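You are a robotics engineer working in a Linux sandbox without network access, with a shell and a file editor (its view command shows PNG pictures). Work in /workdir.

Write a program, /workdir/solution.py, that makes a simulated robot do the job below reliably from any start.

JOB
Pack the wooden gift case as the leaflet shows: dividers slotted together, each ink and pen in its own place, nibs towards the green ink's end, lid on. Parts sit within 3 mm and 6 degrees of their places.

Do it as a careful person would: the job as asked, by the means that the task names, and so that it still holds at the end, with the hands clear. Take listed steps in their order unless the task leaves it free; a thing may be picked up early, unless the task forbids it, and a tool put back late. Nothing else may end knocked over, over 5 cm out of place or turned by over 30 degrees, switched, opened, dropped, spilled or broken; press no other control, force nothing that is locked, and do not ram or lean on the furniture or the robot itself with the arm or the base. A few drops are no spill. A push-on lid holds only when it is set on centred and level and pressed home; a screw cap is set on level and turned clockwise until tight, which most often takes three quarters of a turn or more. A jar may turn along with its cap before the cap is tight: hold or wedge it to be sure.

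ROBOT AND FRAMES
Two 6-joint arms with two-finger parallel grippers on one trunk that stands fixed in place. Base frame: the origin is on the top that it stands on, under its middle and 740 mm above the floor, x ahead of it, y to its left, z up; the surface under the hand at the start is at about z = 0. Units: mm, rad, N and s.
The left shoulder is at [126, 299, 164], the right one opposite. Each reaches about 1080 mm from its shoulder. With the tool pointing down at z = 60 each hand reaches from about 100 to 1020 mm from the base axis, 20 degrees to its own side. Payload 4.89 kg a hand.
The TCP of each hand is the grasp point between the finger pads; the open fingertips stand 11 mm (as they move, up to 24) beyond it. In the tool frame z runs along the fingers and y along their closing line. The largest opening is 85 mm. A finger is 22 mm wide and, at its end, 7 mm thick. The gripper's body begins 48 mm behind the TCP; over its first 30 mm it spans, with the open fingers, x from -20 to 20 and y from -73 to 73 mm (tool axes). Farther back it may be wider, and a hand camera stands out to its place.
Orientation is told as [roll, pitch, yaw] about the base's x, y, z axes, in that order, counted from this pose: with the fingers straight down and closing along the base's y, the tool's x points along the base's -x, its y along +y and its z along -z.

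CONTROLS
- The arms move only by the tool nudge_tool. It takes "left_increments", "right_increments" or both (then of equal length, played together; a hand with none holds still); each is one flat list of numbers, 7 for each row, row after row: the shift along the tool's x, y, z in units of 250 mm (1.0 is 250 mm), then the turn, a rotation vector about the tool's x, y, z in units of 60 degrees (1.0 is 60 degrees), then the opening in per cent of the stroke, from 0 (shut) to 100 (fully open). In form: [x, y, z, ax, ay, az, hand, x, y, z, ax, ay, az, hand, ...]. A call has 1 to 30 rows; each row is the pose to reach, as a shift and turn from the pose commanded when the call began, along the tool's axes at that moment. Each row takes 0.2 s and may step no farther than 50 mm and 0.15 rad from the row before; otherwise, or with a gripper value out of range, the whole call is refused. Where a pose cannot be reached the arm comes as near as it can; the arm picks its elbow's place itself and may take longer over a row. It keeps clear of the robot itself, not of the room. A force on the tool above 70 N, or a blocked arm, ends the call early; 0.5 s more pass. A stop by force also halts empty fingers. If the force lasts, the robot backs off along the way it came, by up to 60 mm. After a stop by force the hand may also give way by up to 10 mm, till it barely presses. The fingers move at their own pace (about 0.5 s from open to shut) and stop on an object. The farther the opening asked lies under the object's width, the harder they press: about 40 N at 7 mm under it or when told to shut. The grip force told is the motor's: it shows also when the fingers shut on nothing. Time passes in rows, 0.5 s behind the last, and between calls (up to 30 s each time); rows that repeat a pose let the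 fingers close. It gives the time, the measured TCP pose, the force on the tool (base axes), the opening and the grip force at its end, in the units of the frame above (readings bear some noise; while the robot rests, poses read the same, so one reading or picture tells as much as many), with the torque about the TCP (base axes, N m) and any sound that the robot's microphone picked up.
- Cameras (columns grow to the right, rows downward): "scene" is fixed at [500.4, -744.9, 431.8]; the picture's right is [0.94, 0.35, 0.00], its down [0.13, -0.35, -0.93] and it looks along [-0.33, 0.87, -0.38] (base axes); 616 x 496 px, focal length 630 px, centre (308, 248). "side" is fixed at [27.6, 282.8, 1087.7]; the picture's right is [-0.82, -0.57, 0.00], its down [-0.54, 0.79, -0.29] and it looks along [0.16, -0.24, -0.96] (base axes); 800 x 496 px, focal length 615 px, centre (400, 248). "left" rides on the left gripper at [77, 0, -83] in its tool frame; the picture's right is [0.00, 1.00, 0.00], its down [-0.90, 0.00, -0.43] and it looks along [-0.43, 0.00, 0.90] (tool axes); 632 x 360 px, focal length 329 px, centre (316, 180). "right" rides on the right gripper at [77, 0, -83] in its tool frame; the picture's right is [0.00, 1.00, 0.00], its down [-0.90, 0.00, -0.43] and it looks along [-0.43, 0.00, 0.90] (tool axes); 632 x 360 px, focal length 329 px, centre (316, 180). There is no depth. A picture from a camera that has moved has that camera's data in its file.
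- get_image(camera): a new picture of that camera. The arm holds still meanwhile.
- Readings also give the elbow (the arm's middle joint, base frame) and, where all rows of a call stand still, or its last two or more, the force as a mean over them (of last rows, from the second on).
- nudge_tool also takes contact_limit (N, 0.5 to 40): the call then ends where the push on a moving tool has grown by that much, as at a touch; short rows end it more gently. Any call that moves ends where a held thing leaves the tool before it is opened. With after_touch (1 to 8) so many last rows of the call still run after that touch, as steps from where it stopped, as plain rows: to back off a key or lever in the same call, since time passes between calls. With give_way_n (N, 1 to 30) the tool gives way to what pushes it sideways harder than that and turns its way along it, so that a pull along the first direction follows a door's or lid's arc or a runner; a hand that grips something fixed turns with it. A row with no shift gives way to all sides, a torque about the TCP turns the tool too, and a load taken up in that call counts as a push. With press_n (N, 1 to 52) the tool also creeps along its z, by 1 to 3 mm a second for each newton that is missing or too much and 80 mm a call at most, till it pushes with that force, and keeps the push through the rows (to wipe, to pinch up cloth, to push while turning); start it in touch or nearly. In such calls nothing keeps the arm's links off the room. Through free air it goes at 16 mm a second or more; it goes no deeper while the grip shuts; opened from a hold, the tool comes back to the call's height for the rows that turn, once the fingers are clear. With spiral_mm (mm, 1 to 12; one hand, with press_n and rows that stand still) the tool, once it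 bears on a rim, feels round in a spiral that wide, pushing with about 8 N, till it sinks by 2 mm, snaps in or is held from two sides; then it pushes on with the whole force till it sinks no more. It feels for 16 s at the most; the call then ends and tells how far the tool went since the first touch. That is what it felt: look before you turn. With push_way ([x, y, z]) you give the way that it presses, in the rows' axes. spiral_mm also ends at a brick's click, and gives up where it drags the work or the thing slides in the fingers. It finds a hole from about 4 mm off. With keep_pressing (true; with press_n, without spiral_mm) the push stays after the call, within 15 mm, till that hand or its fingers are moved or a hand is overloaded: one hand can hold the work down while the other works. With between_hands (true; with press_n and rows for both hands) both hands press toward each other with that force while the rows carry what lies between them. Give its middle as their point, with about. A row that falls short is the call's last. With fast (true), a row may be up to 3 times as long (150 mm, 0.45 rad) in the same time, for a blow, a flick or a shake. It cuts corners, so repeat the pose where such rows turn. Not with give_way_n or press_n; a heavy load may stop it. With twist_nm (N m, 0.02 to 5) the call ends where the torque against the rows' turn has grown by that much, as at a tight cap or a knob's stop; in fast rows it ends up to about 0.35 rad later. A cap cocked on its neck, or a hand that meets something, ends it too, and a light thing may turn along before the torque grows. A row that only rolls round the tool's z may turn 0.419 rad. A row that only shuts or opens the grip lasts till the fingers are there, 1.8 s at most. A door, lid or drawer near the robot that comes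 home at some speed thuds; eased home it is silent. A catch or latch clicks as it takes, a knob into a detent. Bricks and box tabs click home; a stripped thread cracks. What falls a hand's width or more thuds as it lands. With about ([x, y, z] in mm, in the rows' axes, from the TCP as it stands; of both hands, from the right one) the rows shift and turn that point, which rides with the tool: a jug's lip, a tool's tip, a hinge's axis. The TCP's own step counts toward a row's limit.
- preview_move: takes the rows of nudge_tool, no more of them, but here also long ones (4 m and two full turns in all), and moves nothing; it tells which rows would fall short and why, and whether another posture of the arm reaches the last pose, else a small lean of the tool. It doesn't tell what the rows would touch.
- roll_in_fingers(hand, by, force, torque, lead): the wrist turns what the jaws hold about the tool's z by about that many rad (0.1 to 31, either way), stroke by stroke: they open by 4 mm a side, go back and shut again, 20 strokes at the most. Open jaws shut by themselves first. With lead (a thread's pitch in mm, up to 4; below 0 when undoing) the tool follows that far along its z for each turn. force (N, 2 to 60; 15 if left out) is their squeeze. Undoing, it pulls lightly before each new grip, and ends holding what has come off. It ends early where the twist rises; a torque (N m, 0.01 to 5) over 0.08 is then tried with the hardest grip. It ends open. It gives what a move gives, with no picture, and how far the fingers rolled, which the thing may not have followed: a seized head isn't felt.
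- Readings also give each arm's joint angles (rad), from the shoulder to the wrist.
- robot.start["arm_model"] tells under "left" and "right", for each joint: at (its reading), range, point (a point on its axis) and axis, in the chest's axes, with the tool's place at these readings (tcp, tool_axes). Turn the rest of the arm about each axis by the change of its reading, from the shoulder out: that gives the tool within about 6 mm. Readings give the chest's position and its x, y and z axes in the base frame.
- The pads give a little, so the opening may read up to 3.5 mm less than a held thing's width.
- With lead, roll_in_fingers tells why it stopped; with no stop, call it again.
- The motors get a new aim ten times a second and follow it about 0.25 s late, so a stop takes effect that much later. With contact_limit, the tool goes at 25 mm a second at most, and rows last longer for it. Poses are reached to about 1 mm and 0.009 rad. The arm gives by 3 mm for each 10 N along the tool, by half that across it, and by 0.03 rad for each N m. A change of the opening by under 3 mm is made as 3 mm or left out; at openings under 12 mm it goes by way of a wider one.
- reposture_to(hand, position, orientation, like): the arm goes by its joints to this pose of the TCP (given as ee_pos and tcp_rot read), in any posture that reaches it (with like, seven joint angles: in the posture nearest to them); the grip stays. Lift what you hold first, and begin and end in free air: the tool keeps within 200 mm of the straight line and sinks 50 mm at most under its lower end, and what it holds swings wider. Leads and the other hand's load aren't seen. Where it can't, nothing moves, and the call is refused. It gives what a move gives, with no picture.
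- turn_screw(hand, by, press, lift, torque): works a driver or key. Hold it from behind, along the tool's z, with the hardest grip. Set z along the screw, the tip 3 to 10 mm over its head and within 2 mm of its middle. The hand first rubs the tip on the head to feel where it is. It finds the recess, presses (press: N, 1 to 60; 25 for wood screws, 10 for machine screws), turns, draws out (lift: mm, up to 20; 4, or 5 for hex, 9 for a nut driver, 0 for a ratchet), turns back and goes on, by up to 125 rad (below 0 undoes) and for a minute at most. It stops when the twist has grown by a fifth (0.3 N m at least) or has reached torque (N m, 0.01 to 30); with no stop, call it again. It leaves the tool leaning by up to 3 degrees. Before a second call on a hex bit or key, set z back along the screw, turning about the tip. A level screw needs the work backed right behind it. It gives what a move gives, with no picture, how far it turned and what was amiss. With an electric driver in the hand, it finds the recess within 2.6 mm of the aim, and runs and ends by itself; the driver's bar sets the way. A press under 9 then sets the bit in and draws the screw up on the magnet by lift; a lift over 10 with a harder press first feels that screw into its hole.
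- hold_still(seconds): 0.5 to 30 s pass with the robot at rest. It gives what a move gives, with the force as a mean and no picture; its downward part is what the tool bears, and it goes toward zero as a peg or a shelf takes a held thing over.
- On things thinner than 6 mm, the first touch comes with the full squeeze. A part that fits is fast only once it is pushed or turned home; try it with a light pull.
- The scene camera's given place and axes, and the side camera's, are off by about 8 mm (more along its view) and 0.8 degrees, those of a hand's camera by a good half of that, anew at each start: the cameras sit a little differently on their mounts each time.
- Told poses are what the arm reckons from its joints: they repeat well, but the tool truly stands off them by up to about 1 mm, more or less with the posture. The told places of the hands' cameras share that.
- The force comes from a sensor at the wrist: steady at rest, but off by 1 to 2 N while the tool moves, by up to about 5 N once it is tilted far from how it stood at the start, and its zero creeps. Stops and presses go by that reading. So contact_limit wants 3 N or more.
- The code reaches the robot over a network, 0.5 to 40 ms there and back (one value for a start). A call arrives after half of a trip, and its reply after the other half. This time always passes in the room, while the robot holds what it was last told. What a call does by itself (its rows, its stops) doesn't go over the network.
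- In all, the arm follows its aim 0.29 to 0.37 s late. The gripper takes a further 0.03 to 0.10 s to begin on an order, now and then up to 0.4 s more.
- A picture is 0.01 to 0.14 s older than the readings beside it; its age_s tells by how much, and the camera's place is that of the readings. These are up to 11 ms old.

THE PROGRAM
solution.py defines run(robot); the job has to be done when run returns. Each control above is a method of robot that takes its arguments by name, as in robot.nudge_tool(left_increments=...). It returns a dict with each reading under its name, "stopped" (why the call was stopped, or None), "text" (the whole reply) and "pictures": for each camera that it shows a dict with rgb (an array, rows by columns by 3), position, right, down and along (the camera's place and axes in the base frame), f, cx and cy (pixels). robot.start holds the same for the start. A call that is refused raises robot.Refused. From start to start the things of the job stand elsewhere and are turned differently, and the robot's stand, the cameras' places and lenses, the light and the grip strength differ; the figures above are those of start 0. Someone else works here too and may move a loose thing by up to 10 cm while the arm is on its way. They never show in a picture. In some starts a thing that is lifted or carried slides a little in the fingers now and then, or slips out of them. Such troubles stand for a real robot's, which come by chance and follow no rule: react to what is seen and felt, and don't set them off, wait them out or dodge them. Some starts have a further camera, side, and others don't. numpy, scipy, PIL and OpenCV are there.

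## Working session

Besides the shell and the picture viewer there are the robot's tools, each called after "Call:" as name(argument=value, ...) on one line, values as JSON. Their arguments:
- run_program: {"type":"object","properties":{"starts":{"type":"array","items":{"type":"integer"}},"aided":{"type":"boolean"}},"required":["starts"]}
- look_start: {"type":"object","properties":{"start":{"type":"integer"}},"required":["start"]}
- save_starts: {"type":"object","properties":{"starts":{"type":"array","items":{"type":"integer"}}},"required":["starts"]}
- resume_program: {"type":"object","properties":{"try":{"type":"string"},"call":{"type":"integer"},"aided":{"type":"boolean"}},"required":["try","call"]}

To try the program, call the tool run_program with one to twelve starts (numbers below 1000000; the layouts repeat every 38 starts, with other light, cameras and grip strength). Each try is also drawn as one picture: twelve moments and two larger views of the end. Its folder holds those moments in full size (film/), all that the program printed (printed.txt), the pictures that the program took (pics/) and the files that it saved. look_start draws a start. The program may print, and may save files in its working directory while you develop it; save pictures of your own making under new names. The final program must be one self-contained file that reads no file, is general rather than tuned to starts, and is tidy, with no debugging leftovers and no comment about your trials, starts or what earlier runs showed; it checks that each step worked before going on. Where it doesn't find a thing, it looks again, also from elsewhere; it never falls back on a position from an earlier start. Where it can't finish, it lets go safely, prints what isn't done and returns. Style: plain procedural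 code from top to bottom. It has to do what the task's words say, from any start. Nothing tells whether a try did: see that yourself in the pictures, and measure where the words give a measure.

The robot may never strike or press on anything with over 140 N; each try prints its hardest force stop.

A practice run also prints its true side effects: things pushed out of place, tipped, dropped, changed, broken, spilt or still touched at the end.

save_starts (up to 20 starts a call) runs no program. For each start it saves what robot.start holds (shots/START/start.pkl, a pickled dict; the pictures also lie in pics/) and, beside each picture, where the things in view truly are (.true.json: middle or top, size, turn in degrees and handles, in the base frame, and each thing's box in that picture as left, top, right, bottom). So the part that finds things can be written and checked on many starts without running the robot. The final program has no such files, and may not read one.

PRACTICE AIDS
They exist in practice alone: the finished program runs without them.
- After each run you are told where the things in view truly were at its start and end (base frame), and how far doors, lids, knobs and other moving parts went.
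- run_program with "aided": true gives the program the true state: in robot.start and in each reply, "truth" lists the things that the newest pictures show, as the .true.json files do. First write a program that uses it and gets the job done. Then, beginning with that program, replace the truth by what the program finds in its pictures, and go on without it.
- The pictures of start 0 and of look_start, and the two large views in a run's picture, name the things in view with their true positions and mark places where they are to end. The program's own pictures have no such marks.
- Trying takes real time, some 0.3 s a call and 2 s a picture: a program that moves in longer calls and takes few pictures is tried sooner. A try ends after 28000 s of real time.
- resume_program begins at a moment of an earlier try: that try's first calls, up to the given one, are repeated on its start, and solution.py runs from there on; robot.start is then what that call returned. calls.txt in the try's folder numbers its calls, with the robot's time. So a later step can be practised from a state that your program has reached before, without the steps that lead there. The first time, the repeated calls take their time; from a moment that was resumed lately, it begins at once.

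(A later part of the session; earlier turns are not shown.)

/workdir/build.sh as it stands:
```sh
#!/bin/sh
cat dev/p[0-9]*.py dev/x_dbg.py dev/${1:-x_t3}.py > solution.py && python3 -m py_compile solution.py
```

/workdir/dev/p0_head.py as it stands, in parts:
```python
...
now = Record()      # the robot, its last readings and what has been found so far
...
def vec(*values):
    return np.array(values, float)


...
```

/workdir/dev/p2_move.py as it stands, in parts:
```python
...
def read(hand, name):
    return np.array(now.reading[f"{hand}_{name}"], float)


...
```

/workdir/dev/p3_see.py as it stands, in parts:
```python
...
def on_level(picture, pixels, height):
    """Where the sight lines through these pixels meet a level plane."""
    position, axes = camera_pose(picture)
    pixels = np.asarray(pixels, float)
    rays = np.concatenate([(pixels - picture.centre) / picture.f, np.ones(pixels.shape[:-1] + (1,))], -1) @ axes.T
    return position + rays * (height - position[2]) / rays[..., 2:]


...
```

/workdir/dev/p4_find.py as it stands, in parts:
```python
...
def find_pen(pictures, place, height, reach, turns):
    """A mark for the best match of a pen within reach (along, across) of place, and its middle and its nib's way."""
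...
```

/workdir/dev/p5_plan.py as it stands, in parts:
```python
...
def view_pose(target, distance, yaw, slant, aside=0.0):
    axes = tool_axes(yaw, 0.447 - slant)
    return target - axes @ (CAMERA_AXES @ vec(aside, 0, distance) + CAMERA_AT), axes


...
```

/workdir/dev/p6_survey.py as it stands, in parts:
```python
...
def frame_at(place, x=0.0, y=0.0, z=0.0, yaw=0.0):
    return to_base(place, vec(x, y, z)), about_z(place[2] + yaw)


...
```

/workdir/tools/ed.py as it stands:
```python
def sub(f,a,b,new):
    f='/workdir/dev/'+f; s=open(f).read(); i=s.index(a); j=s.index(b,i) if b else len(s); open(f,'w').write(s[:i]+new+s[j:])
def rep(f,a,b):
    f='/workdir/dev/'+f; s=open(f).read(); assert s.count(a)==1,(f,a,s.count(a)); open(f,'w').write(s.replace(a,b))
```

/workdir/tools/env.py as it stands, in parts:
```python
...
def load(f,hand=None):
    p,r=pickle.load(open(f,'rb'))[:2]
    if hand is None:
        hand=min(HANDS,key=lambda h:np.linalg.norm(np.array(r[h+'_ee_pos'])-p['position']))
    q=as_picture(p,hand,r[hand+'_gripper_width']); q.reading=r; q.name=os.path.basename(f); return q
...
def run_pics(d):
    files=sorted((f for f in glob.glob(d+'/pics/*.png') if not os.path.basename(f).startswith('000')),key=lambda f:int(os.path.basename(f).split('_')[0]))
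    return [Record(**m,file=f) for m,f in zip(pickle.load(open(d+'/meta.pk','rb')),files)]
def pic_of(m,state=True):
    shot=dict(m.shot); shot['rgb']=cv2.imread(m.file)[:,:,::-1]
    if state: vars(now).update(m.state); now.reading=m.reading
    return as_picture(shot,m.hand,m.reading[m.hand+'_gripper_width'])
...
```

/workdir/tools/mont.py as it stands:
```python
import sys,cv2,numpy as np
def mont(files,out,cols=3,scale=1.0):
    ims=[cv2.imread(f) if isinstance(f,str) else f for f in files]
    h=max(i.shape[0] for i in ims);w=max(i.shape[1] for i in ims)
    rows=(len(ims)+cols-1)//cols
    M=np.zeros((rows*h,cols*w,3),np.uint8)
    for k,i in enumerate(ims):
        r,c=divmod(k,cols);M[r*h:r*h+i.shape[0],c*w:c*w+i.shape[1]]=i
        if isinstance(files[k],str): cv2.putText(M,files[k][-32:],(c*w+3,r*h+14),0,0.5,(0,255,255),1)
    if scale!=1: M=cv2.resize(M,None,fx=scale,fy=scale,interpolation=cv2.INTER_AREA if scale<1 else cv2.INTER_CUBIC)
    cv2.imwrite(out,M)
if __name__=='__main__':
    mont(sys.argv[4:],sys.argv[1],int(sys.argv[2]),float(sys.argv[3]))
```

```bash
cd /workdir && cat dev/p7_task.py dev/x_dbg.py dev/x_t3.py dev/x_d.py; cat sumr.sh ed.py env.py; ls
```

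```text
# ---------------------------------------------------------------- handling

SHELF = 34.5            # the top of the dividers in the case
PEN_HEIGHT, PEN_OPENING, PEN_MARK = 30.2, 12.4, 0.06
LEANS = (0, 0.15, -0.15, 0.3, -0.3, 0.45, -0.45, 0.6, -0.6)


def shifted(frame, along=0.0, across=0.0, up=0.0):
    return frame[0] + frame[1] @ vec(along, across, up), frame[1]


def hover(hand, pose, opening):
    rise(hand)
    now.opening[hand] = opening
    travel(hand, *raised(pose, HOVER))


def pick_up(plan, frame, width, shape):
    """Grips the item that has this frame and lifts it. Gives its frame as the hand sees it."""
    hand, pose = plan.hand, tool_for(plan.held, frame)
    go(hand, *raised(pose, 20))
    if feel_way(hand, [pose], 4, 6) > 2:
        raise Trouble("the fingers met something on their way down")
    if abs(set_jaws(hand, 0) - width) > 3.5:
        set_jaws(hand, width + 16)
        raise Trouble("the fingers did not get hold of it")
    held = held_as(hand, frame)[0] * [1, 0, 1], plan.held[1]
    now.load[hand], now.taken_from = moved_balls(shape, held), now.aim[hand]
    glide(hand, line(pose, raised(pose, 12), 4) + line(raised(pose, 12), raised(pose, HOVER), 22))
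    return held


def let_go(hand, opening):
    now.load[hand] = None
    set_jaws(hand, opening)
    pose = now.aim[hand]
    glide(hand, line(pose, raised(pose, 24), 8) + line(raised(pose, 24), raised(pose, HOVER)))


def check_case(hand, hide):
    """Measures the case anew from where the hand is, or from higher up if too little of it shows from there."""
    fit = fit_box([hide(take_picture(hand))], CASE, now.case, (5, 3, 2, 2))
    say("case", to_local(now.case, np.append(fit.place[:2], 0))[:2], 1000 * (fit.place[2] - now.case[2]), fit.share, fit.cover)
    if fit.share > 0.8 and fit.cover > 0.2:
        now.case = fit.place
    else:
        now.case, _ = look_for(hand, CASE, now.case, hide)


def level_on_liner(hand, held, seat, across):
    """Sets a divider down on one side of the liner. That levels it and tells how deep it hangs in the fingers."""
    middle = (seat[0] - np.append(now.case[:2], 0)) @ seat[1][:, 1]
    poses = [tool_for(held, shifted(seat, 0, side * across - middle, LINER_TOP + DIVIDER_HEIGHT - SHELF)) for side in (-1, 1)]
    pose = max(poses, key=lambda pose: min(clearance(hand, *pose, idle_balls(hand)), 10) - np.linalg.norm(pose[0] - seat[0]) / 50)
    travel(hand, *raised(pose, 30))
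    short = feel_way(hand, [raised(pose, -6)], 2.5, 8) - 6
    held = held_as(hand, raised(frame_of(hand, held), -short))[0], held[1]
    go(hand, *raised(now.aim[hand], 20), step=7)
    say("touch", short)
    if short < -4:
        raise Trouble("the divider did not touch the liner")
    return held


def slide_in(hand, held, seat, half):
    """Lowers a divider into its grooves, dips its near end and draws that against the wall, so that the far end clears."""
    corner = vec(-half, 0, -DIVIDER_HEIGHT)

    def pose(inward, height, tilt):
        axes = seat[1] @ turned([0, -tilt, 0])
        return tool_for(held, (seat[0] + seat[1] @ (corner + [inward, 0, height]) - axes @ corner, axes))

    go(hand, *pose(1.2, 34, 0))
    if feel_way(hand, [pose(1.2, 26.5, 0), pose(1.4, 20, 0.036)], 1.3, 10) < 2:
        feel_way(hand, [pose(-2.4, 20, 0.036)], 0.8, 4)
        wall = (tool_pose(hand)[0] - pose(0, 20, 0.036)[0]) @ seat[1][:, 0] - 0.3
        say("wall", wall)
        feel_way(hand, [pose(wall, 15, 0.036), pose(wall, 10, 0), pose(wall, -2.5, 0)], 1.3, 12)
    return frame_of(hand, held)[0][2] - seat[0][2]


def set_divider(kind, slot, x, y, yaw):
    half, across = (89.5, 76) if kind == "long" else (77.5, 88)
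    grips = [(10 * abs(lean), grip(72 - half, -9, -19, lean)) for lean in LEANS]
    sources = [frame_at(now.rack, 0, slot, RACKED_TOP, turn) for turn in (0, np.pi)]

    def seats():
        return [frame_at(now.case, x, y, SHELF, yaw + turn) for turn in (0, np.pi)]

    def hide(picture):
        return without(picture, vec(-half - 5, -4, -DIVIDER_HEIGHT), vec(half + 5, 4, 2), frame_of(hand, held))

    plan = plan_move(grips, sources, seats())
    hand, source = plan.hand, sources[plan.source]
    pose = tool_for(plan.held, source)
    turn, lean, _ = tool_angles(pose[1])
    say(kind, slot, hand, plan.heading, plan.cost, lean)
    now.opening[hand] = 26
    picture = look_at(hand, shifted(source, 45 - half)[0], 175, 0.35 - max(lean, -0.2) / 2, turn + ROUND_ABOUT)
    end = None if picture is None else divider_end(picture, source, half, 6)
    say("end", end)
    if end is None:
        raise Trouble("it is not where it was seen before")
    hover(hand, pose, 26)
    held = pick_up(plan, shifted(source, end), 4, balls(vec(-half + 10, 0, -15), vec(half - 10, 0, -15), 12, 9))
    travel(hand, *raised(tool_for(held, seats()[plan.goal]), HOVER))
    check_case(hand, hide)
    for _ in range(3):
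        held = level_on_liner(hand, held, seats()[plan.goal], across)
        travel(hand, *raised(tool_for(held, seats()[plan.goal]), 48))
        check_case(hand, hide)
        short = slide_in(hand, held, seats()[plan.goal], half)
        say("short", short)
        if short < 2:
            break
        go(hand, *raised(now.aim[hand], 60), step=6)
    else:
        raise Trouble("the divider does not go in")
    let_go(hand, 16)
    check_case(hand, lambda picture: picture)


def pen_views(hand, frame):
    """Two pictures of a pen that has about this frame, with its length across them."""
    across = np.arctan2(frame[1][1, 1], frame[1][0, 1])
    yaws = across + vec(0, np.pi, 0.4, -0.4, np.pi + 0.4, np.pi - 0.4)
    pictures = [look_at(hand, frame[0], distance, slant, sorted(yaws, key=lambda yaw: np.cos(yaw - tool_angles(now.aim[hand][1])[0]) < 0))
                for distance, slant in ((165, 0.05), (200, 0.25))]
    return [picture for picture in pictures if picture is not None]


def pen_seat(y):
    return frame_at(now.case, -0.5, y, PEN_HEIGHT)


def straighten_pen(hand, held, found, seat):
    """Pinches a pen in the case with the very fingertips, which clear the dividers, and slides it to its place."""
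    feel_way(hand, [tool_for(held, found)], 1.5, 4)
    set_jaws(hand, 0)
    position, axes = tool_for(held, seat)
    go(hand, vec(position[0], position[1], now.aim[hand][0][2]), axes, step=1.5)
    let_go(hand, PEN_OPENING)


def check_pens(places):
    """Measures the pens in the case and moves those that have rolled or slid to the middle of their notches."""
    for _ in range(4):
        hand = best_viewer(pen_seat(0)[0], 170)
        now.opening[hand] = 85
        pictures = pen_views(hand, pen_seat(0))
        now.case = fit_box(pictures, CASE, now.case, (14, 6, 3, 2)).place
        found = {y: find_pen(pictures, np.append(pen_seat(y)[0][:2], now.case[2]), PEN_HEIGHT, vec(10, 5),
                             np.radians(np.arange(-4, 4.1, 0.5))) for y in places}
        say("pens", [(round(float(mark), 3), to_local(now.case, np.append(place[:2], 0))[:2].round(1).tolist()) for mark, place in found.values()], [to_local(now.case, np.array(k["centre"])).round(1).tolist() for k in now.robot.last if "gift pen" in k["name"]])
        if min(mark for mark, _ in found.values()) < PEN_MARK:
            raise Trouble("a pen is not seen in its notches")
        off = [y for y, (_, place) in found.items() if np.hypot(*(place - pen_seat(y)[0])[:2]) > 1.5]
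        if not off:
            return
        for y in off:
            frame = np.append(found[y][1][:2], PEN_HEIGHT), pen_seat(y)[1]
            along = -22 - to_local(now.case, frame[0])[0] / 2
            plan = plan_move([(10 * abs(lean), grip(along, 0, -2, lean, yaw)) for lean in LEANS[:3] for yaw in (0, np.pi)],
                             [frame], [pen_seat(y)])
            hover(plan.hand, tool_for(plan.held, frame), PEN_OPENING)
            go(plan.hand, *raised(tool_for(plan.held, frame), 14))
            straighten_pen(plan.hand, plan.held, frame, pen_seat(y))
    raise Trouble("a pen does not stay in the middle of its notches")


def set_pen(across, y):
    hand = best_viewer(np.append(now.rest[:2], 23), 170, ["left"])
    middle = frame_at(now.rest, 0, across, 23)
    now.opening[hand] = 85
    pictures = pen_views(hand, middle)
    marks = [find_pen(pictures, vec(*middle[0][:2], now.rest[2] + turn), 23, vec(45, 9), np.radians(np.arange(-9, 9.1, 0.5))) for turn in (0, np.pi)]
    mark, place = max(marks, key=lambda found: found[0])
    say("pen", marks[0][0], marks[1][0], place)
    source = frame_at(place, z=23)
    grips = [(10 * abs(lean) + cost, grip(along, 0, -13, lean, yaw)) for lean in LEANS[:3] for yaw in (0, np.pi)
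             for cost, along in ((0, -17), (3, 15.5)) if abs(to_local(now.rest, shifted(source, along)[0])[0]) < 29]
    inward = y - 1.8 * np.sign(y)       # there the fingers can open beside the long divider
    plan = plan_move(grips, [source], [pen_seat(y)])
    hand = plan.hand
    hover(hand, tool_for(plan.held, source), 24)
    held = pick_up(plan, source, 7, balls(vec(-75, 0, 0), vec(75, 0, 0), 6, 12))
    travel(hand, *raised(tool_for(held, pen_seat(inward)), HOVER))
    check_case(hand, lambda picture: without(picture, vec(-84, -8, -15), vec(84, 8, 7), frame_of(hand, held)))
    pose = tool_for(held, pen_seat(inward))
    go(hand, *raised(pose, 22))
    short = feel_way(hand, [raised(pose, -2.5)], 1.2, 3.5) - 2.5
    say("short", short, read(hand, "gripper_width"))
    now.load[hand] = None
    set_jaws(hand, PEN_OPENING)
    held = held[0] - 11 * held[1][:, 2], held[1]
    go(hand, *raised(tool_for(held, pen_seat(inward)), 1.5), step=4)
    straighten_pen(hand, held, pen_seat(inward), pen_seat(y))
    check_pens([12.5, -12.5][:1 + (y < 0)])


def set_ink(ink, x, y):
    spins = np.radians(np.arange(0, 360, 20))
    grips = [(10 * abs(lean), grip(0, -6, -14, lean)) for lean in LEANS]
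    sources = [(now.inks[ink], about_z(spin)) for spin in spins]

    def seats():
        return [frame_at(now.case, x, y, 5.5 + CAP_TOP, spin) for spin in spins]

    plan = plan_move(grips, sources, seats())
    hand, source = plan.hand, sources[plan.source]
    say(ink, hand, plan.heading, plan.cost, tool_angles(plan.held[1].T)[1])
    hover(hand, tool_for(plan.held, source), 44)
    for height in (HOVER, 22):
        go(hand, *raised(tool_for(plan.held, source), height))
        if ink not in note_inks([take_picture(hand)]) or np.linalg.norm(now.inks[ink] - source[0]) > 12:
            raise Trouble("it is not where it was seen before")
        source = now.inks[ink], source[1]
    held = pick_up(plan, source, 21.5, balls(vec(0, 0, -35), vec(0, 0, -20), 19, 2))
    travel(hand, *raised(tool_for(held, seats()[plan.goal]), HOVER))
    check_case(hand, lambda picture: without(picture, vec(-22, -22, -64), vec(22, 22, 0), frame_of(hand, held)))
    pose = tool_for(held, seats()[plan.goal])
    go(hand, *raised(pose, 44))
    short = feel_way(hand, [raised(pose, -2.5)], 2.0, 6) - 2.5
    say("short", short)
    if short > 15:
        raise Trouble("it does not go into its place")
    let_go(hand, 34)
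    picture = take_picture(hand)
    cap = fit_cap(picture, seats()[0][0], 5)
    say("cap", None if cap is None else to_local(now.case, cap.middle) - [x, y, 0])


def set_lid():
    grips = [(10 * abs(lean) + abs(wrap(yaw, np.pi / 2)), grip(0, -7, -16, lean, yaw)) for lean in LEANS[:5] for yaw in np.radians([0, 45, 90, 135])]

    def sources():
        return [frame_at(now.lid, z=52, yaw=turn) for turn in (0, np.pi)]

    def seats():
        return [frame_at(now.case, z=52 + CASE.top, yaw=turn) for turn in (0, np.pi)]

    plan = plan_move(grips, sources(), seats())
    hand = plan.hand
    now.opening[hand] = 44
    now.case, _ = look_for(hand, CASE, now.case, yaw=tool_angles(tool_for(plan.held, seats()[plan.goal])[1])[0])
    now.lid, _ = look_for(hand, LID, now.lid, yaw=tool_angles(tool_for(plan.held, sources()[plan.source])[1])[0])
    say("lid", hand, plan.heading, plan.cost, tool_angles(plan.held[1].T))
    hover(hand, tool_for(plan.held, sources()[plan.source]), 44)
    fit = fit_box([take_picture(hand)], LID, now.lid, (6, 3, 2, 2))
    say("lid", fit.place - now.lid, fit.share, fit.cover)
    if fit.share < 0.6:
        raise Trouble("it is not where it was seen before")
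    rim = [vec(-80, -68, -35), vec(80, -68, -35), vec(80, 68, -35), vec(-80, 68, -35)]
    held = pick_up(plan, sources()[plan.source], 22, np.vstack([balls(rim[k - 1], rim[k], 18, 7) for k in range(4)]))
    pose = tool_for(held, seats()[plan.goal])
    travel(hand, *raised(pose, HOVER - 25))
    snap(hand, "lid over")
    go(hand, *raised(pose, 24))
    short = feel_way(hand, [raised(pose, -2.5)], 1.2, 10) - 2.5
    say("short", short)
    short = feel_way(hand, [raised(pose, -12)], 1.0, 20) - 12
    say("short", short, now.reading["text"][:300])
    let_go(hand, 40)
    look_at(hand, seats()[0][0], 250)

import pickle, time, json
def log(*a):
    with open('log.txt','a') as f: print(*a,file=f)
class Spy:
    def __init__(s, robot):
        s.r=robot; s.start=robot.start; s.Refused=robot.Refused; s.n=0; s.meta=[]; s.truth={}; s.tag=''; s.loud=False; s.hold=None; s.count_previews=True; s.pv=0
        s.note(robot.start)
    def note(s,r):
        t=r.get('truth')
        if t:
            s.last=t['things'] if isinstance(t,dict) else t
    def watch(s,r,h):
        if not r.get('truth'): return
        if r[h+'_gripper_force']<10: s.hold=None; return
        P=np.array(r[h+'_ee_pos']); R=Rotation.from_euler("xyz",r[h+'_tcp_rot']).as_matrix()@FINGERS_DOWN
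        c=[k for k in s.last if 'case' not in k['name'] and 'centre' in k and (s.hold is None or k['name']==s.hold[0])]
        if not c: return
        k=min(c,key=lambda k:np.linalg.norm(np.array(k['centre'])-P)); o=(np.array(k['centre'])-P)@R
        if s.hold is None:
            if np.linalg.norm(o)<45: s.hold=(k['name'],o)
        elif np.linalg.norm(o-s.hold[1])>2.0:
            log(f"  SLID #{s.n} {k['name']} {np.round(o-s.hold[1],1)} tilt {k['tilt']} z {P[2]:.0f} w {r[h+'_gripper_width']}"); s.hold=(k['name'],o)
    def __getattr__(s,name):
        def call(**k):
            s.n+=name!='preview_move' or s.count_previews
            r=getattr(s.r,name)(**k); s.note(r)
            if name=='nudge_tool': s.watch(r,'left' if 'left_increments' in k else 'right')
            if name=='nudge_tool' and 'out of reach' in r['text']: log('REACH',s.n,r['text'][r['text'].index('out of reach'):][:200].replace('\n',' '))
            if name=='preview_move' and (s.pv<1 or 'row ' in r['text'] and 'short' in r['text']): s.pv+=1; log('PREVIEW',s.n,r['text'][:400].replace('\n',' '))
            if name=='get_image':
                import copy
                state={a:copy.deepcopy(b) for a,b in vars(now).items() if a not in('robot','reading','pictures')}
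                s.meta.append(dict(n=s.n,hand=k['camera'],tag=s.tag,reading={a:b for a,b in now.reading.items() if a not in('pictures','truth')},
                                   state=state,truth=getattr(s,'last',None),shot={a:b for a,b in r['pictures'][k['camera']].items() if a!='rgb'}))
                pickle.dump(s.meta,open('meta.pk','wb'))
            elif name=='nudge_tool' and (s.loud or r['stopped'] and 'as was asked' not in r['stopped'] or r.get('sound')):
                h='left' if 'left_increments' in k else 'right'
                log(f"  #{s.n} {h[0]} p{np.round(r[h+'_ee_pos'],1)} F{np.round(r[h+'_force'],1)} M{np.round(r[h+'_moment'],2)} w{r[h+'_gripper_width']} g{r[h+'_gripper_force']} {(r['stopped'] or '')[:90]} {r.get('sound') or ''}")
            return r
        return call
def say(*a):
    log(f'[{now.robot.n} {now.reading["clock"]:.0f}s]',*[np.round(x,2) if isinstance(x,(np.ndarray,float)) else x for x in a])
def snap(hand,tag):
    old=now.robot.tag; now.robot.tag=tag; p=take_picture(hand); now.robot.tag=old; return p
def restore(robot,d,n):
    robot=Spy(robot); m=[m for m in pickle.load(open(f'/workdir/runs/{d}/meta.pk','rb')) if m['n']<=n][-1]
    vars(now).update(m['state']); now.robot=robot; now.reading=m['reading'] if m['n']==n else robot.start; robot.n=n
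    if m['n']!=n: now.aim={h:tool_pose(h) for h in HANDS}
    return robot,m
def run(robot):
    robot=Spy(robot); begin(robot)
    survey(); say('case',now.case,'rack',now.rack,'rest',now.rest,'lid',now.lid,now.slots,{k:v[:2].round(1).tolist() for k,v in now.inks.items()})
    jobs=[(set_divider,'long',s,0,y,0) for s,y in zip(now.slots['long'],(32,-32))]
    jobs+=[(set_divider,'notched',s,x,0,np.pi/2) for s,x in zip(now.slots['notched'],(0,44,-44))]
    near=np.sign(to_local(now.rest,np.append(now.rack[:2],0))[1])
    jobs+=[(set_pen,22*near,12.5),(set_pen,-22*near,-12.5)]
    jobs+=[(set_ink,ink,(-66,-22,22,66)[k%4],54 if k<4 else -54) for k,ink in enumerate(INK_HUES)]
    jobs+=[(check_pens,[12.5,-12.5]),(set_lid,)]
    for job in jobs:
        for k in range(3):
            try:
                robot.tag=job[0].__name__; job[0](*job[1:]); break
            except Trouble as t:
                say('TROUBLE',t); hand=now.busy
                if 'slipped' in str(t):
                    set_jaws(hand,85); robot.tag='dropped'; look_at(hand,now.lost_at*[1,1,0],260); say('DROP',job,now.lost_at,[(k['name'],k['centre'],k['tilt'],k['yaw']) for k in robot.last if k['tilt']>3 and 'pen' not in k['name'] or 'pen' in k['name'] and job[0] is set_pen or str(job[1:2])[2:-3] in k['name'] and job[0] is set_ink])
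                    if job[0] is set_divider: return
                    break
                if now.load[hand] is not None:
                    rise(hand,140); travel(hand,*raised(now.taken_from,HOVER)); go(hand,*raised(now.taken_from,30)); say('back',feel_way(hand,[raised(now.taken_from,-2)],2,10)); let_go(hand,read(hand,'gripper_width')+14)
    for h in HANDS: park(h)
_pick=pick_up
rng=np.random.default_rng()
def pick_up(plan,frame,width,shape):
    held=_pick(plan,frame,width,shape); hand=plan.hand; P,R=now.aim[hand]; now.load[hand]=None
    if now.carry:
        d=unit(np.append(now.case[:2]-P[:2],0)); poses=[(P+d*35*k,R) for k in (1,2,3)]
        rows=as_rows((P,R),poses[:1],0)+as_rows((P,R),poses[1:],width+20); now.reading=now.robot.nudge_tool(**{hand+'_increments':rows}); now.aim[hand]=poses[-1]
    else:
        go(hand,P+np.append(rng.normal(0,1.5,2),-rng.uniform(0,20)),R@turned(rng.normal(0,0.02,3)))
    set_jaws(hand,width+20); now.lost_at=P
    raise Slipped('slipped')
def run(robot):
    robot=Spy(robot); begin(robot); survey()
    jobs=[(set_divider,'long',s,0,y,0) for s,y in zip(now.slots['long'],(32,-32))]
    jobs+=[(set_divider,'notched',s,x,0,np.pi/2) for s,x in zip(now.slots['notched'],(0,44,-44))]
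    near=np.sign(to_local(now.rest,np.append(now.rack[:2],0))[1])
    jobs=[(set_pen,22*near,12.5),(set_pen,-22*near,-12.5)]+jobs
    jobs+=[(set_ink,ink,(-66,-22,22,66)[k%4],54 if k<4 else -54) for k,ink in enumerate(INK_HUES) if k<4]+[(set_lid,)]
        now.carry=job[0] is set_ink and k%2
        try: robot.tag=job[0].__name__; job[0](*job[1:])
        except Slipped:
            hand=now.busy; set_jaws(hand,85); robot.tag=f'dropped {job[0].__name__} {job[1:3]}'; yaw=tool_angles(now.aim[hand][1])[0]
            for turn,sl in ((0,0.05),(1.5,0.4),(-1.5,0.4)): look_at(hand,now.lost_at*[1,1,0]+[0,0,12],260,sl,yaw+turn+ROUND_ABOUT)
            key={set_pen:'pen',set_divider:'divider',set_ink:str(job[1:2])[2:-3]+' ink',set_lid:'lid'}[job[0]]
            c=[t for t in robot.last if key in t['name']]
            if c:
                t=min(c,key=lambda t:np.hypot(*(np.array(t['centre'])-now.lost_at)[:2])-(100 if key=='divider' and t['tilt']>3 else 0))
                say('DROP',t['name'],'carry' if now.carry else '',np.round(np.array(t['centre'])-now.lost_at*[1,1,0]),t['tilt'],t['yaw'],t['foot_top_z'])
        except Trouble as t: say('TROUBLE',job[0].__name__,t)
__pycache__
build.sh
dev
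pics
runs
shots
solution.py
start0
tools
viewcat: sumr.sh: No such file or directory
cat: ed.py: No such file or directory
cat: env.py: No such file or directory
```

```bash
cd /workdir && ls tools runs; cat tools/sumr.sh tools/ed.py tools/env.py; ./build.sh
```

```text
runs:
003_start0
004_start0
005_start4
006_start1
006_start10
006_start17
006_start25
006_start3
006_start6
006_start7
006_start8
007_start10
008_start10
009_start10
010_start10
010_start3
011_start0
011_start1
011_start2
011_start3
011_start4
011_start5
011_start6
011_start7
012_start2
012_start4
012_start5
012_start6
012_start7
012_start8
013_start2
014_start4
015_start0
015_start1
015_start10
015_start11
015_start12
015_start13
015_start14
015_start2
015_start3
015_start6
015_start8
015_start9
016_start11
016_start15
016_start3
016_start6
017_start3
018_start11
018_start15
018_start16
018_start17
018_start6

tools:
T.pk
cam.py
ed.py
env.py
mont.py
overview.py
sumr.sh
#!/bin/sh
# usage: sumr.sh RUN [pattern]
for d in $(ls -d runs/$1_start* | sort -V); do echo "== $d"; grep -hE "${2:-TROUBLE|DROP|SLID|REACH|^  #}" $d/log.txt 2>/dev/null | cut -c1-${3:-170}; done
def sub(f,a,b,new):
    f='/workdir/dev/'+f; s=open(f).read(); i=s.index(a); j=s.index(b,i) if b else len(s); open(f,'w').write(s[:i]+new+s[j:])
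def rep(f,a,b):
    f='/workdir/dev/'+f; s=open(f).read(); assert s.count(a)==1,(f,a,s.count(a)); open(f,'w').write(s.replace(a,b))
import sys,pickle,glob,json,os
sys.path.insert(0,'/workdir/tools')
for f in sorted(glob.glob('/workdir/dev/p[0-9]*.py')): exec(compile(open(f).read(),f,'exec'))
now.refused={h:[] for h in HANDS}; now.mount_fault={}; now.tall_things=NOTHING; now.load=dict.fromkeys(HANDS); now.low_things=58; now.bounds=vec(900,1100)
from mont import mont
def load(f,hand=None):
    p,r=pickle.load(open(f,'rb'))[:2]
    if hand is None:
        hand=min(HANDS,key=lambda h:np.linalg.norm(np.array(r[h+'_ee_pos'])-p['position']))
    q=as_picture(p,hand,r[hand+'_gripper_width']); q.reading=r; q.name=os.path.basename(f); return q
def pview(p,o,u,v,ur,vr,s,grid=10,gain=1.0):
    U,V=np.meshgrid(np.arange(ur[0],ur[1],1/s),np.arange(vr[1],vr[0],-1/s))
    X=np.array(o,float)+U[...,None]*np.array(u,float)+V[...,None]*np.array(v,float)
    q=project(p,X).astype(np.float32)
    im=np.clip(cv2.remap(p.rgb[:,:,::-1].copy(),q[...,0],q[...,1],cv2.INTER_CUBIC),0,255)
    im=(255*(im/255.)**(1/gain)).astype(np.uint8)
    if grid:
        ov=im.copy(); T=[]
        for a in np.arange(np.ceil(ur[0]/grid)*grid,ur[1],grid):
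            x=int(round((a-ur[0])*s)); cv2.line(ov,(x,0),(x,im.shape[0]),(0,255,0),1); T.append((f'{a:g}',(x+2,10)))
        for a in np.arange(np.ceil(vr[0]/grid)*grid,vr[1],grid):
            y=int(round((vr[1]-a)*s)); cv2.line(ov,(0,y),(im.shape[1],y),(0,255,0),1); T.append((f'{a:g}',(2,y-2)))
        im=cv2.addWeighted(im,.75,ov,.25,0)
        for t,o in T: cv2.putText(im,t,o,0,.35,(0,255,255),1)
    return im
def u8(p): return np.ascontiguousarray(np.clip(p.rgb[:,:,::-1],0,255).astype(np.uint8))
def draw(im,p,pts,col,fault=None,s=1):
    for q in project(p,np.asarray(pts),fault): cv2.circle(im,(int(round((q[0]+.5)*s-.5)),int(round((q[1]+.5)*s-.5))),1,col,-1)
    return im
def run_pics(d):
    files=sorted((f for f in glob.glob(d+'/pics/*.png') if not os.path.basename(f).startswith('000')),key=lambda f:int(os.path.basename(f).split('_')[0]))
    return [Record(**m,file=f) for m,f in zip(pickle.load(open(d+'/meta.pk','rb')),files)]
def pic_of(m,state=True):
    shot=dict(m.shot); shot['rgb']=cv2.imread(m.file)[:,:,::-1]
    if state: vars(now).update(m.state); now.reading=m.reading
    return as_picture(shot,m.hand,m.reading[m.hand+'_gripper_width'])
def label(im,t): cv2.putText(im,t,(4,14),0,.5,(0,255,255),1); return im
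def say(*a): pass
def drops(kind,runs):
    for d in runs:
        M=[m for m in run_pics(d) if m.tag.startswith('dropped '+kind)]
        for t in dict.fromkeys(m.tag for m in M): yield d,t,[m for m in M if m.tag==t]
DROPRUNS=sorted(glob.glob('/workdir/runs/01[78]_*'))
```

Call:
run_program(starts=[1], aided=true)

```text
start 1: the program ran to its end; ended at 707 s after 503 calls; force stops 0; side effects: none; picture: runs/019_start1/film.png
truly, at the start (base frame, mm): wooden gift case middle [326.0, -122.0, 18.0], turned 3.0 degrees; long divider middle [365.0, 100.0, 19.0], turned -90.0 degrees; long divider middle [405.0, 100.0, 19.0], turned -90.0 degrees; notched divider middle [245.0, 100.0, 19.0], turned -90.0 degrees; notched divider middle [285.0, 100.0, 19.0], turned -90.0 degrees; notched divider middle [325.0, 100.0, 19.0], turned -90.0 degrees; small red ink bottle middle [173.0, -253.0, 26.0], turned 141.0 degrees; small orange ink bottle middle [321.0, -553.0, 26.0], turned 155.0 degrees; small yellow ink bottle middle [488.0, -148.0, 26.0], turned 112.0 degrees; small green ink bottle middle [179.0, -332.0, 26.0], turned 2.0 degrees; small teal ink bottle middle [517.0, -251.0, 26.0], turned -30.0 degrees; small blue ink bottle middle [134.0, -547.0, 26.0], turned -137.0 degrees; small purple ink bottle middle [282.0, -330.0, 26.0], turned 125.0 degrees; small pink ink bottle middle [176.0, -91.0, 26.0], turned -74.0 degrees; blue gift pen middle [468.0, 140.0, 23.0], turned -90.0 degrees; red gift pen middle [512.0, 140.0, 23.0], turned -90.0 degrees
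truly, at the end (base frame, mm): wooden gift case middle [322.0, -116.0, 18.0], turned 3.0 degrees; long divider middle [324.0, -148.0, 20.0], turned 3.0 degrees; long divider middle [320.0, -84.0, 20.0], turned 3.0 degrees; notched divider middle [278.0, -118.0, 20.0], turned -87.0 degrees; notched divider middle [367.0, -113.0, 20.0], turned -87.0 degrees; notched divider middle [322.0, -115.0, 20.0], turned -87.0 degrees; small red ink bottle middle [253.0, -66.0, 31.0], turned 164.0 degrees; small orange ink bottle middle [297.0, -63.0, 31.0], turned -102.0 degrees; small yellow ink bottle middle [341.0, -61.0, 31.0], turned 135.0 degrees; small green ink bottle middle [386.0, -58.0, 31.0], turned 165.0 degrees; small teal ink bottle middle [259.0, -173.0, 31.0], turned -7.0 degrees; small blue ink bottle middle [302.0, -170.0, 31.0], turned 86.0 degrees; small purple ink bottle middle [347.0, -168.0, 31.0], turned -172.0 degrees; small pink ink bottle middle [391.0, -166.0, 31.0], turned -91.0 degrees; blue gift pen middle [321.0, -103.0, 30.0], turned -9.0 degrees; red gift pen middle [322.0, -128.0, 30.0], turned 3.0 degrees
```

```bash
cd /workdir && cut -c1-220 runs/019_start1/log.txt
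```

```text
PREVIEW 3 every row is in reach
[93 105s] [1.21 1.16 0.81 0.83 0.84]
[93 105s] case [ 3.2604e+02 -1.2177e+02  5.0000e-02] rack [325.17  99.77   1.57] rest [490.56 139.64   1.57] lid [ 441.36 -401.45    1.64] {'long': [-80, -40], 'notched': [0, 40, 80]} {'teal': [516.9, -251.2], 'red': [17
[93 105s] long -80 left 1.2 0.36 0.0
[96 109s] end 0.4
[106 122s] case [ 0.17 -0.33] 0.86 0.95 0.71
[110 129s] touch -0.3
[113 130s] case [-0.14 -0.06] 0.18 0.9 0.41
[116 136s] wall -2.82
[117 141s] short -0.46
[120 145s] case [-2.72 -0.14] 6.17 0.95 0.71
[120 145s] long -40 left 1.2 1.18 0.0
[124 150s] end 0.4
[134 164s] case [-0.09  0.24] -0.52 0.96 0.71
[138 170s] touch -0.15
[141 172s] case [-0.31  0.13] -0.26 0.91 0.41
[144 178s] wall -2.36
[145 182s] short -0.63
[148 186s] case [-2.19 -0.03] -2.79 0.95 0.71
[148 186s] notched 0 left 1.2 0.36 0.0
[152 191s] end 0.5
[162 203s] case [-0.3  -0.58] 0.04 0.93 0.71
[166 210s] touch 0.08
[169 211s] case [0.46 0.5 ] 0.75 0.85 0.65
[172 217s] wall -2.07
[173 222s] short -0.59
[176 226s] case [0.41 2.29] -2.04 0.93 0.7
[176 226s] notched 40 left 1.2 0.36 0.0
[180 230s] end 0.0
[190 242s] case [-0.05  0.05] -1.08 0.82 0.47
[194 248s] touch -0.01
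[197 250s] case [ 0.35 -0.23] 2.7 0.71 0.5
[204 259s] wall -2.58
[205 264s] short -0.6
[208 267s] case [0.6  1.75] 3.71 0.81 0.46
[210 270s] notched 80 left 0.5 0.75 0.0
[214 273s] end 0.2
[224 285s] case [0.01 0.32] 2.13 0.83 0.46
[228 292s] touch -0.2
[231 293s] case [ 0.23 -0.17] -0.41 0.79 0.41
[238 302s] wall -2.76
[239 307s] short -0.41
[242 311s] case [0.28 2.87] -3.8 0.73 0.41
[249 317s] pen 0.09856468 0.15058231 [468.16 139.61   4.71]
[258 332s] case [0.42 0.23] 0.04 0.99 0.72
[260 338s] short -0.53 5.2
[270 353s] pens [(0.125, [0.7, 12.1])] [[-0.2, 12.4, 30.0], [203.0, 244.3, 23.0]]
[274 362s] pen 0.08212031 0.14467071 [511.76 139.67   4.7 ]
[283 377s] case [ 0.22 -0.34] -0.09 1.0 0.73
[285 383s] short -0.4 5.2
[295 397s] pens [(0.119, [0.3, 13.3]), (0.116, [-0.1, -10.9])] [[-0.1, 13.0, 30.0], [-0.4, -11.0, 30.0]]
[306 416s] pens [(0.125, [-0.1, 12.9]), (0.115, [-0.5, -12.5])] [[-0.4, 13.1, 30.0], [-0.8, -12.9, 30.0]]
[308 420s] red left 2.7 2.91 -0.15
[322 439s] case [-0.1  -0.29] 1.04 0.64 0.42
[328 449s] short -0.51
[331 452s] cap [ 2.90e-01 -5.00e-02  5.75e+01]
[333 456s] orange right 0.5 1.75 0.0
[346 474s] case [-0.23  0.55] -1.7 1.0 0.35
[349 482s] short -0.5
[352 486s] cap [-5.80e-01  4.00e-02  5.75e+01]
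[352 486s] yellow right 0.5 0.15 0.0
[365 500s] case [-0.02 -0.21] 1.07 1.0 0.46
[368 508s] short -0.6
[371 512s] cap [-0.19 -0.07 57.5 ]
[371 512s] green right 0.5 4.65 -0.45
[386 535s] case [0.14 0.14] -0.2 1.0 0.0
[392 546s] short -0.62
[395 549s] cap [ 0.38 -0.12 57.5 ]
[395 549s] teal right 0.5 0.15 0.0
[408 564s] case [ 0.25 -0.22] -0.63 0.85 0.36
[411 572s] short -0.4
[414 576s] cap [-3.30e-01 -3.00e-02  5.75e+01]
[414 576s] blue right 0.5 4.65 -0.45
[429 602s] case [-1.48  0.12] -0.81 0.94 0.39
[432 610s] short -0.62
[435 613s] cap [-0.18  0.83 57.5 ]
[435 613s] purple right 0.5 1.03 0.0
[448 628s] case [1.41 0.1 ] 0.35 1.0 0.26
[451 636s] short -0.2
[454 640s] cap [-0.32  0.21 57.5 ]
[454 640s] pink right 0.5 0.15 0.0
[467 654s] case [-0.46  0.08] 0.11 1.0 0.23
[470 662s] short -0.6
[473 666s] cap [-0.18  0.37 57.5 ]
[476 669s] pens [(0.118, [-0.5, 12.9]), (0.126, [-0.9, -12.5])] [[0.1, 12.9, 30.0], [-0.3, -13.1, 30.0]]
[482 676s] lid right 0.5 0.15 [-0.  0.  0.]
[485 677s] lid [0.   0.04 0.  ] 1.0 0.59
[495 696s] short 0.2
[496 698s] short -1.0 clock: 698.2
left_ee_pos: [289.5, 391.4, 319.6]
left_tcp_rot: [0.004, 0.004, 0.497]
left_force: [0.2, -0.9, 0.4]
left_moment: [0.15, 0.0, -0.01]
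left_gripper_width: 33.7
left_gripper_force: 0.0
left_joint angles: [-0.489, -0.757, 0.0, 2.098, 1.339, 1.574, 0.009]
left_elbow: [-194.1, 276.9, 472.9]
ri
```

View /workdir/runs/019_start1/film.png

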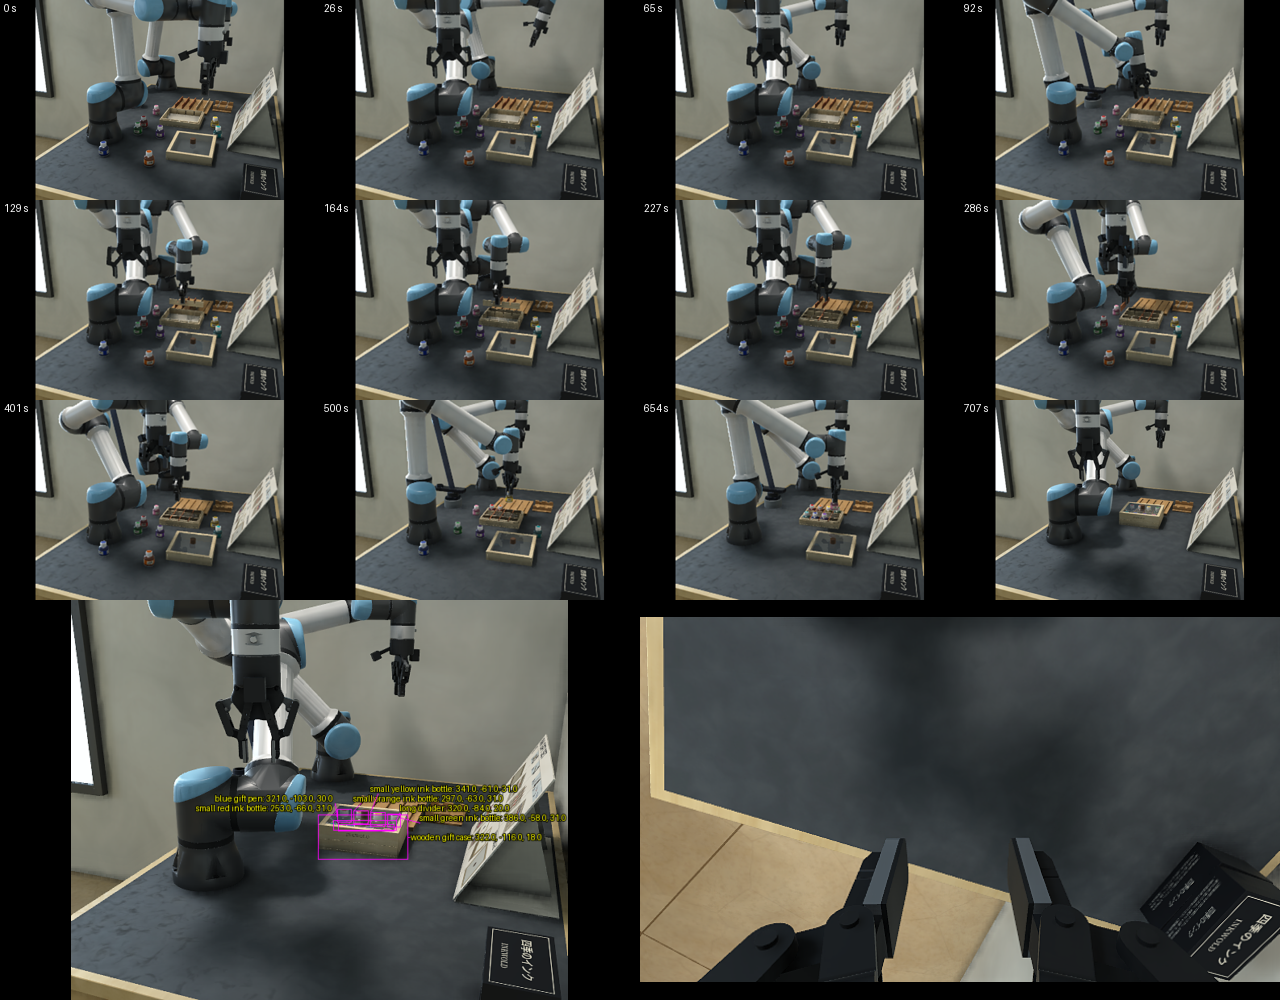

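```bash
cd /workdir && cat > /tmp/t.py <<'E'
exec(open('/workdir/tools/env.py').read())
for d in sorted(glob.glob('runs/015_*'))+['runs/019_start1']:
    M=[m for m in run_pics(d) if m.tag=='set_pen']
    near=[m for m in M if np.hypot(*(np.array(m.shot['position'])[:2]-m.state['rest'][:2]))<110 and m.state['load'][m.hand] is None and m.reading[m.hand+'_gripper_width']>80]
    if len(near)<4: continue
    out=[]
    for pair in (near[:2],near[-2:]):
        P=[pic_of(m) for m in pair]
        for across in (22,-22):
            mid=frame_at(now.rest,0,across,23)
            out.append(np.round([find_pen(P,vec(*mid[0][:2],now.rest[2]+t),23,vec(45,9),np.radians(np.arange(-9,9.1,1)))[0] for t in (0,np.pi)],3).tolist())
    print(d,out)
E
python3 /tmp/t.py; tools/sumr.sh 015 "SLID|DROP" 120 | head -50
```

```text
== runs/015_start0
== runs/015_start1
== runs/015_start2
  SLID #203 blue gift pen [-4.5 -0.4  0.7] tilt 90 z 120 w 5.3
== runs/015_start3
== runs/015_start6
== runs/015_start8
== runs/015_start9
  SLID #125 notched divider [-1.5  1.5  0.4] tilt 0 z 88 w 4.0
  SLID #162 notched divider [-1.5  1.3  0.2] tilt 6 z 117 w 4.0
  SLID #200 notched divider [26.2 30.6 85.2] tilt 117 z 118 w 0.0
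[204 359s] DROP (<function set_divider at 0x7f3aba43a160>, 'notched', 80, -44, 0, 1.5707963267948966) [242.8 290.  118.5
== runs/015_start10
  SLID #79 long divider [-0.8 -0.2  2. ] tilt 1 z 62 w 4.1
  SLID #84 long divider [ 0.3  0.2 -3. ] tilt 0 z 67 w 4.1
  SLID #126 notched divider [-0.2  0.3  9. ] tilt 1 z 116 w 4.1
  SLID #191 notched divider [ 0.  -0.6 -2.5] tilt 5 z 53 w 4.1
  SLID #235 notched divider [ 1.   0.6 -1.9] tilt 5 z 114 w 4.1
  SLID #445 small pink ink bottle [16.8  2.  57.2] tilt 0 z 124 w 0.0
[449 812s] DROP (<function set_ink at 0x7fdaf3fa6340>, 'pink', 66, -54) [ 204.8 -332.7  124.2] [('small pink ink bottle'
== runs/015_start11
== runs/015_start12
== runs/015_start13
== runs/015_start14
```

```bash
cd /workdir && cat > /tmp/t.py <<'E'
exec(open('/workdir/tools/env.py').read())
for d in sorted(glob.glob('runs/015_*'))+['runs/019_start1']:
    M=[m for m in run_pics(d) if m.tag=='set_pen']
    near=[]
    for m in M:
        p=pic_of(m)
        if np.hypot(*(on_level(p,p.centre,23)[:2]-now.rest[:2]))<40 and now.load[m.hand] is None: near.append(m)
    if len(near)<4: print(d,len(near)); continue
    out=[]
    for pair in (near[:2],near[-2:]):
        P=[pic_of(m) for m in pair]
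        for across in (22,-22):
            mid=frame_at(now.rest,0,across,23)
            out.append([round(float(find_pen(P,vec(*mid[0][:2],now.rest[2]+t),23,vec(45,9),np.radians(np.arange(-9,9.1,1)))[0]),3) for t in (0,np.pi)])
    print(d,out)
E
python3 /tmp/t.py
```

```text
runs/015_start0 2
runs/015_start1 2
runs/015_start10 2
runs/015_start11 0
runs/015_start12 2
runs/015_start13 2
runs/015_start14 2
runs/015_start2 2
runs/015_start3 0
runs/015_start6 0
runs/015_start8 2
runs/015_start9 0
runs/019_start1 2
```

```bash
cd /workdir && cat > /tmp/t.py <<'E'
exec(open('/workdir/tools/env.py').read())
for d in ['runs/019_start1']:
    for m in run_pics(d):
        if m.tag!='set_pen': continue
        p=pic_of(m); print(m.n,m.hand,(on_level(p,p.centre,23)[:2]-now.rest[:2]).round(),p.position.round(),now.load[m.hand] is None)
print(view_pose(vec(0,0,23),165,0,0.05),view_pose(vec(0,0,23),200,0,0.25))
E
python3 /tmp/t.py
```

```text
249 left [-24.   3.] [420. 140. 217.] True
258 left [-180. -242.] [ 228. -110.  203.] False
270 left [-171. -255.] [ 325. -164.  225.] True
274 left [24. -3.] [562. 140. 217.] True
283 left [-180. -263.] [ 229. -130.  202.] False
295 left [-171. -256.] [ 324. -164.  224.] True
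306 left [-172. -256.] [ 324. -166.  224.] True
(array([30.68532865,  0.        , 81.48074712]), array([[-0.9222251 ,  0.        , -0.38665341],
       [ 0.        ,  1.        ,  0.        ],
       [ 0.38665341,  0.        , -0.9222251 ]])) (array([  9.79868842,   0.        , 120.32455448]), array([[-0.98065817,  0.        , -0.19572824],
       [ 0.        ,  1.        ,  0.        ],
       [ 0.19572824,  0.        , -0.98065817]]))
```

```bash
cd /workdir && cat > /tmp/t.py <<'E'
exec(open('/workdir/tools/env.py').read())
for d in sorted(glob.glob('runs/015_*'))+['runs/019_start1']:
    M=[m for m in run_pics(d) if m.tag=='set_pen']
    near=[]
    for m in M:
        p=pic_of(m)
        if np.hypot(*(on_level(p,p.centre,23)[:2]-now.rest[:2]))<40 and now.load[m.hand] is None: near.append(m)
    out=[]
    for pair in near:
        P=[pic_of(pair)]
        for across in (22,-22):
            mid=frame_at(now.rest,0,across,23)
            out.append([round(float(find_pen(P,vec(*mid[0][:2],now.rest[2]+t),23,vec(45,9),np.radians(np.arange(-9,9.1,1)))[0]),3) for t in (0,np.pi)])
    print(d[5:],out)
E
python3 /tmp/t.py
```

```text
015_start0 [[0.113, 0.154], [0.12, 0.188], [0.019, 0.019], [0.105, 0.148]]
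015_start1 [[0.097, 0.149], [0.106, 0.132], [0.021, 0.02], [0.094, 0.153]]
015_start10 [[0.099, 0.16], [0.134, 0.209], [0.02, 0.02], [0.101, 0.158]]
015_start11 []
015_start12 [[0.107, 0.142], [0.123, 0.189], [0.017, 0.019], [0.11, 0.153]]
015_start13 [[0.091, 0.134], [0.113, 0.127], [0.02, 0.019], [0.09, 0.144]]
015_start14 [[0.108, 0.175], [0.131, 0.218], [0.022, 0.022], [0.098, 0.157]]
015_start2 [[0.093, 0.154], [0.112, 0.199], [0.021, 0.021], [0.09, 0.145]]
015_start3 []
015_start6 []
015_start8 [[0.094, 0.135], [0.114, 0.179], [0.019, 0.015], [0.088, 0.126]]
015_start9 []
019_start1 [[0.098, 0.151], [0.107, 0.136], [0.022, 0.022], [0.082, 0.14]]
```

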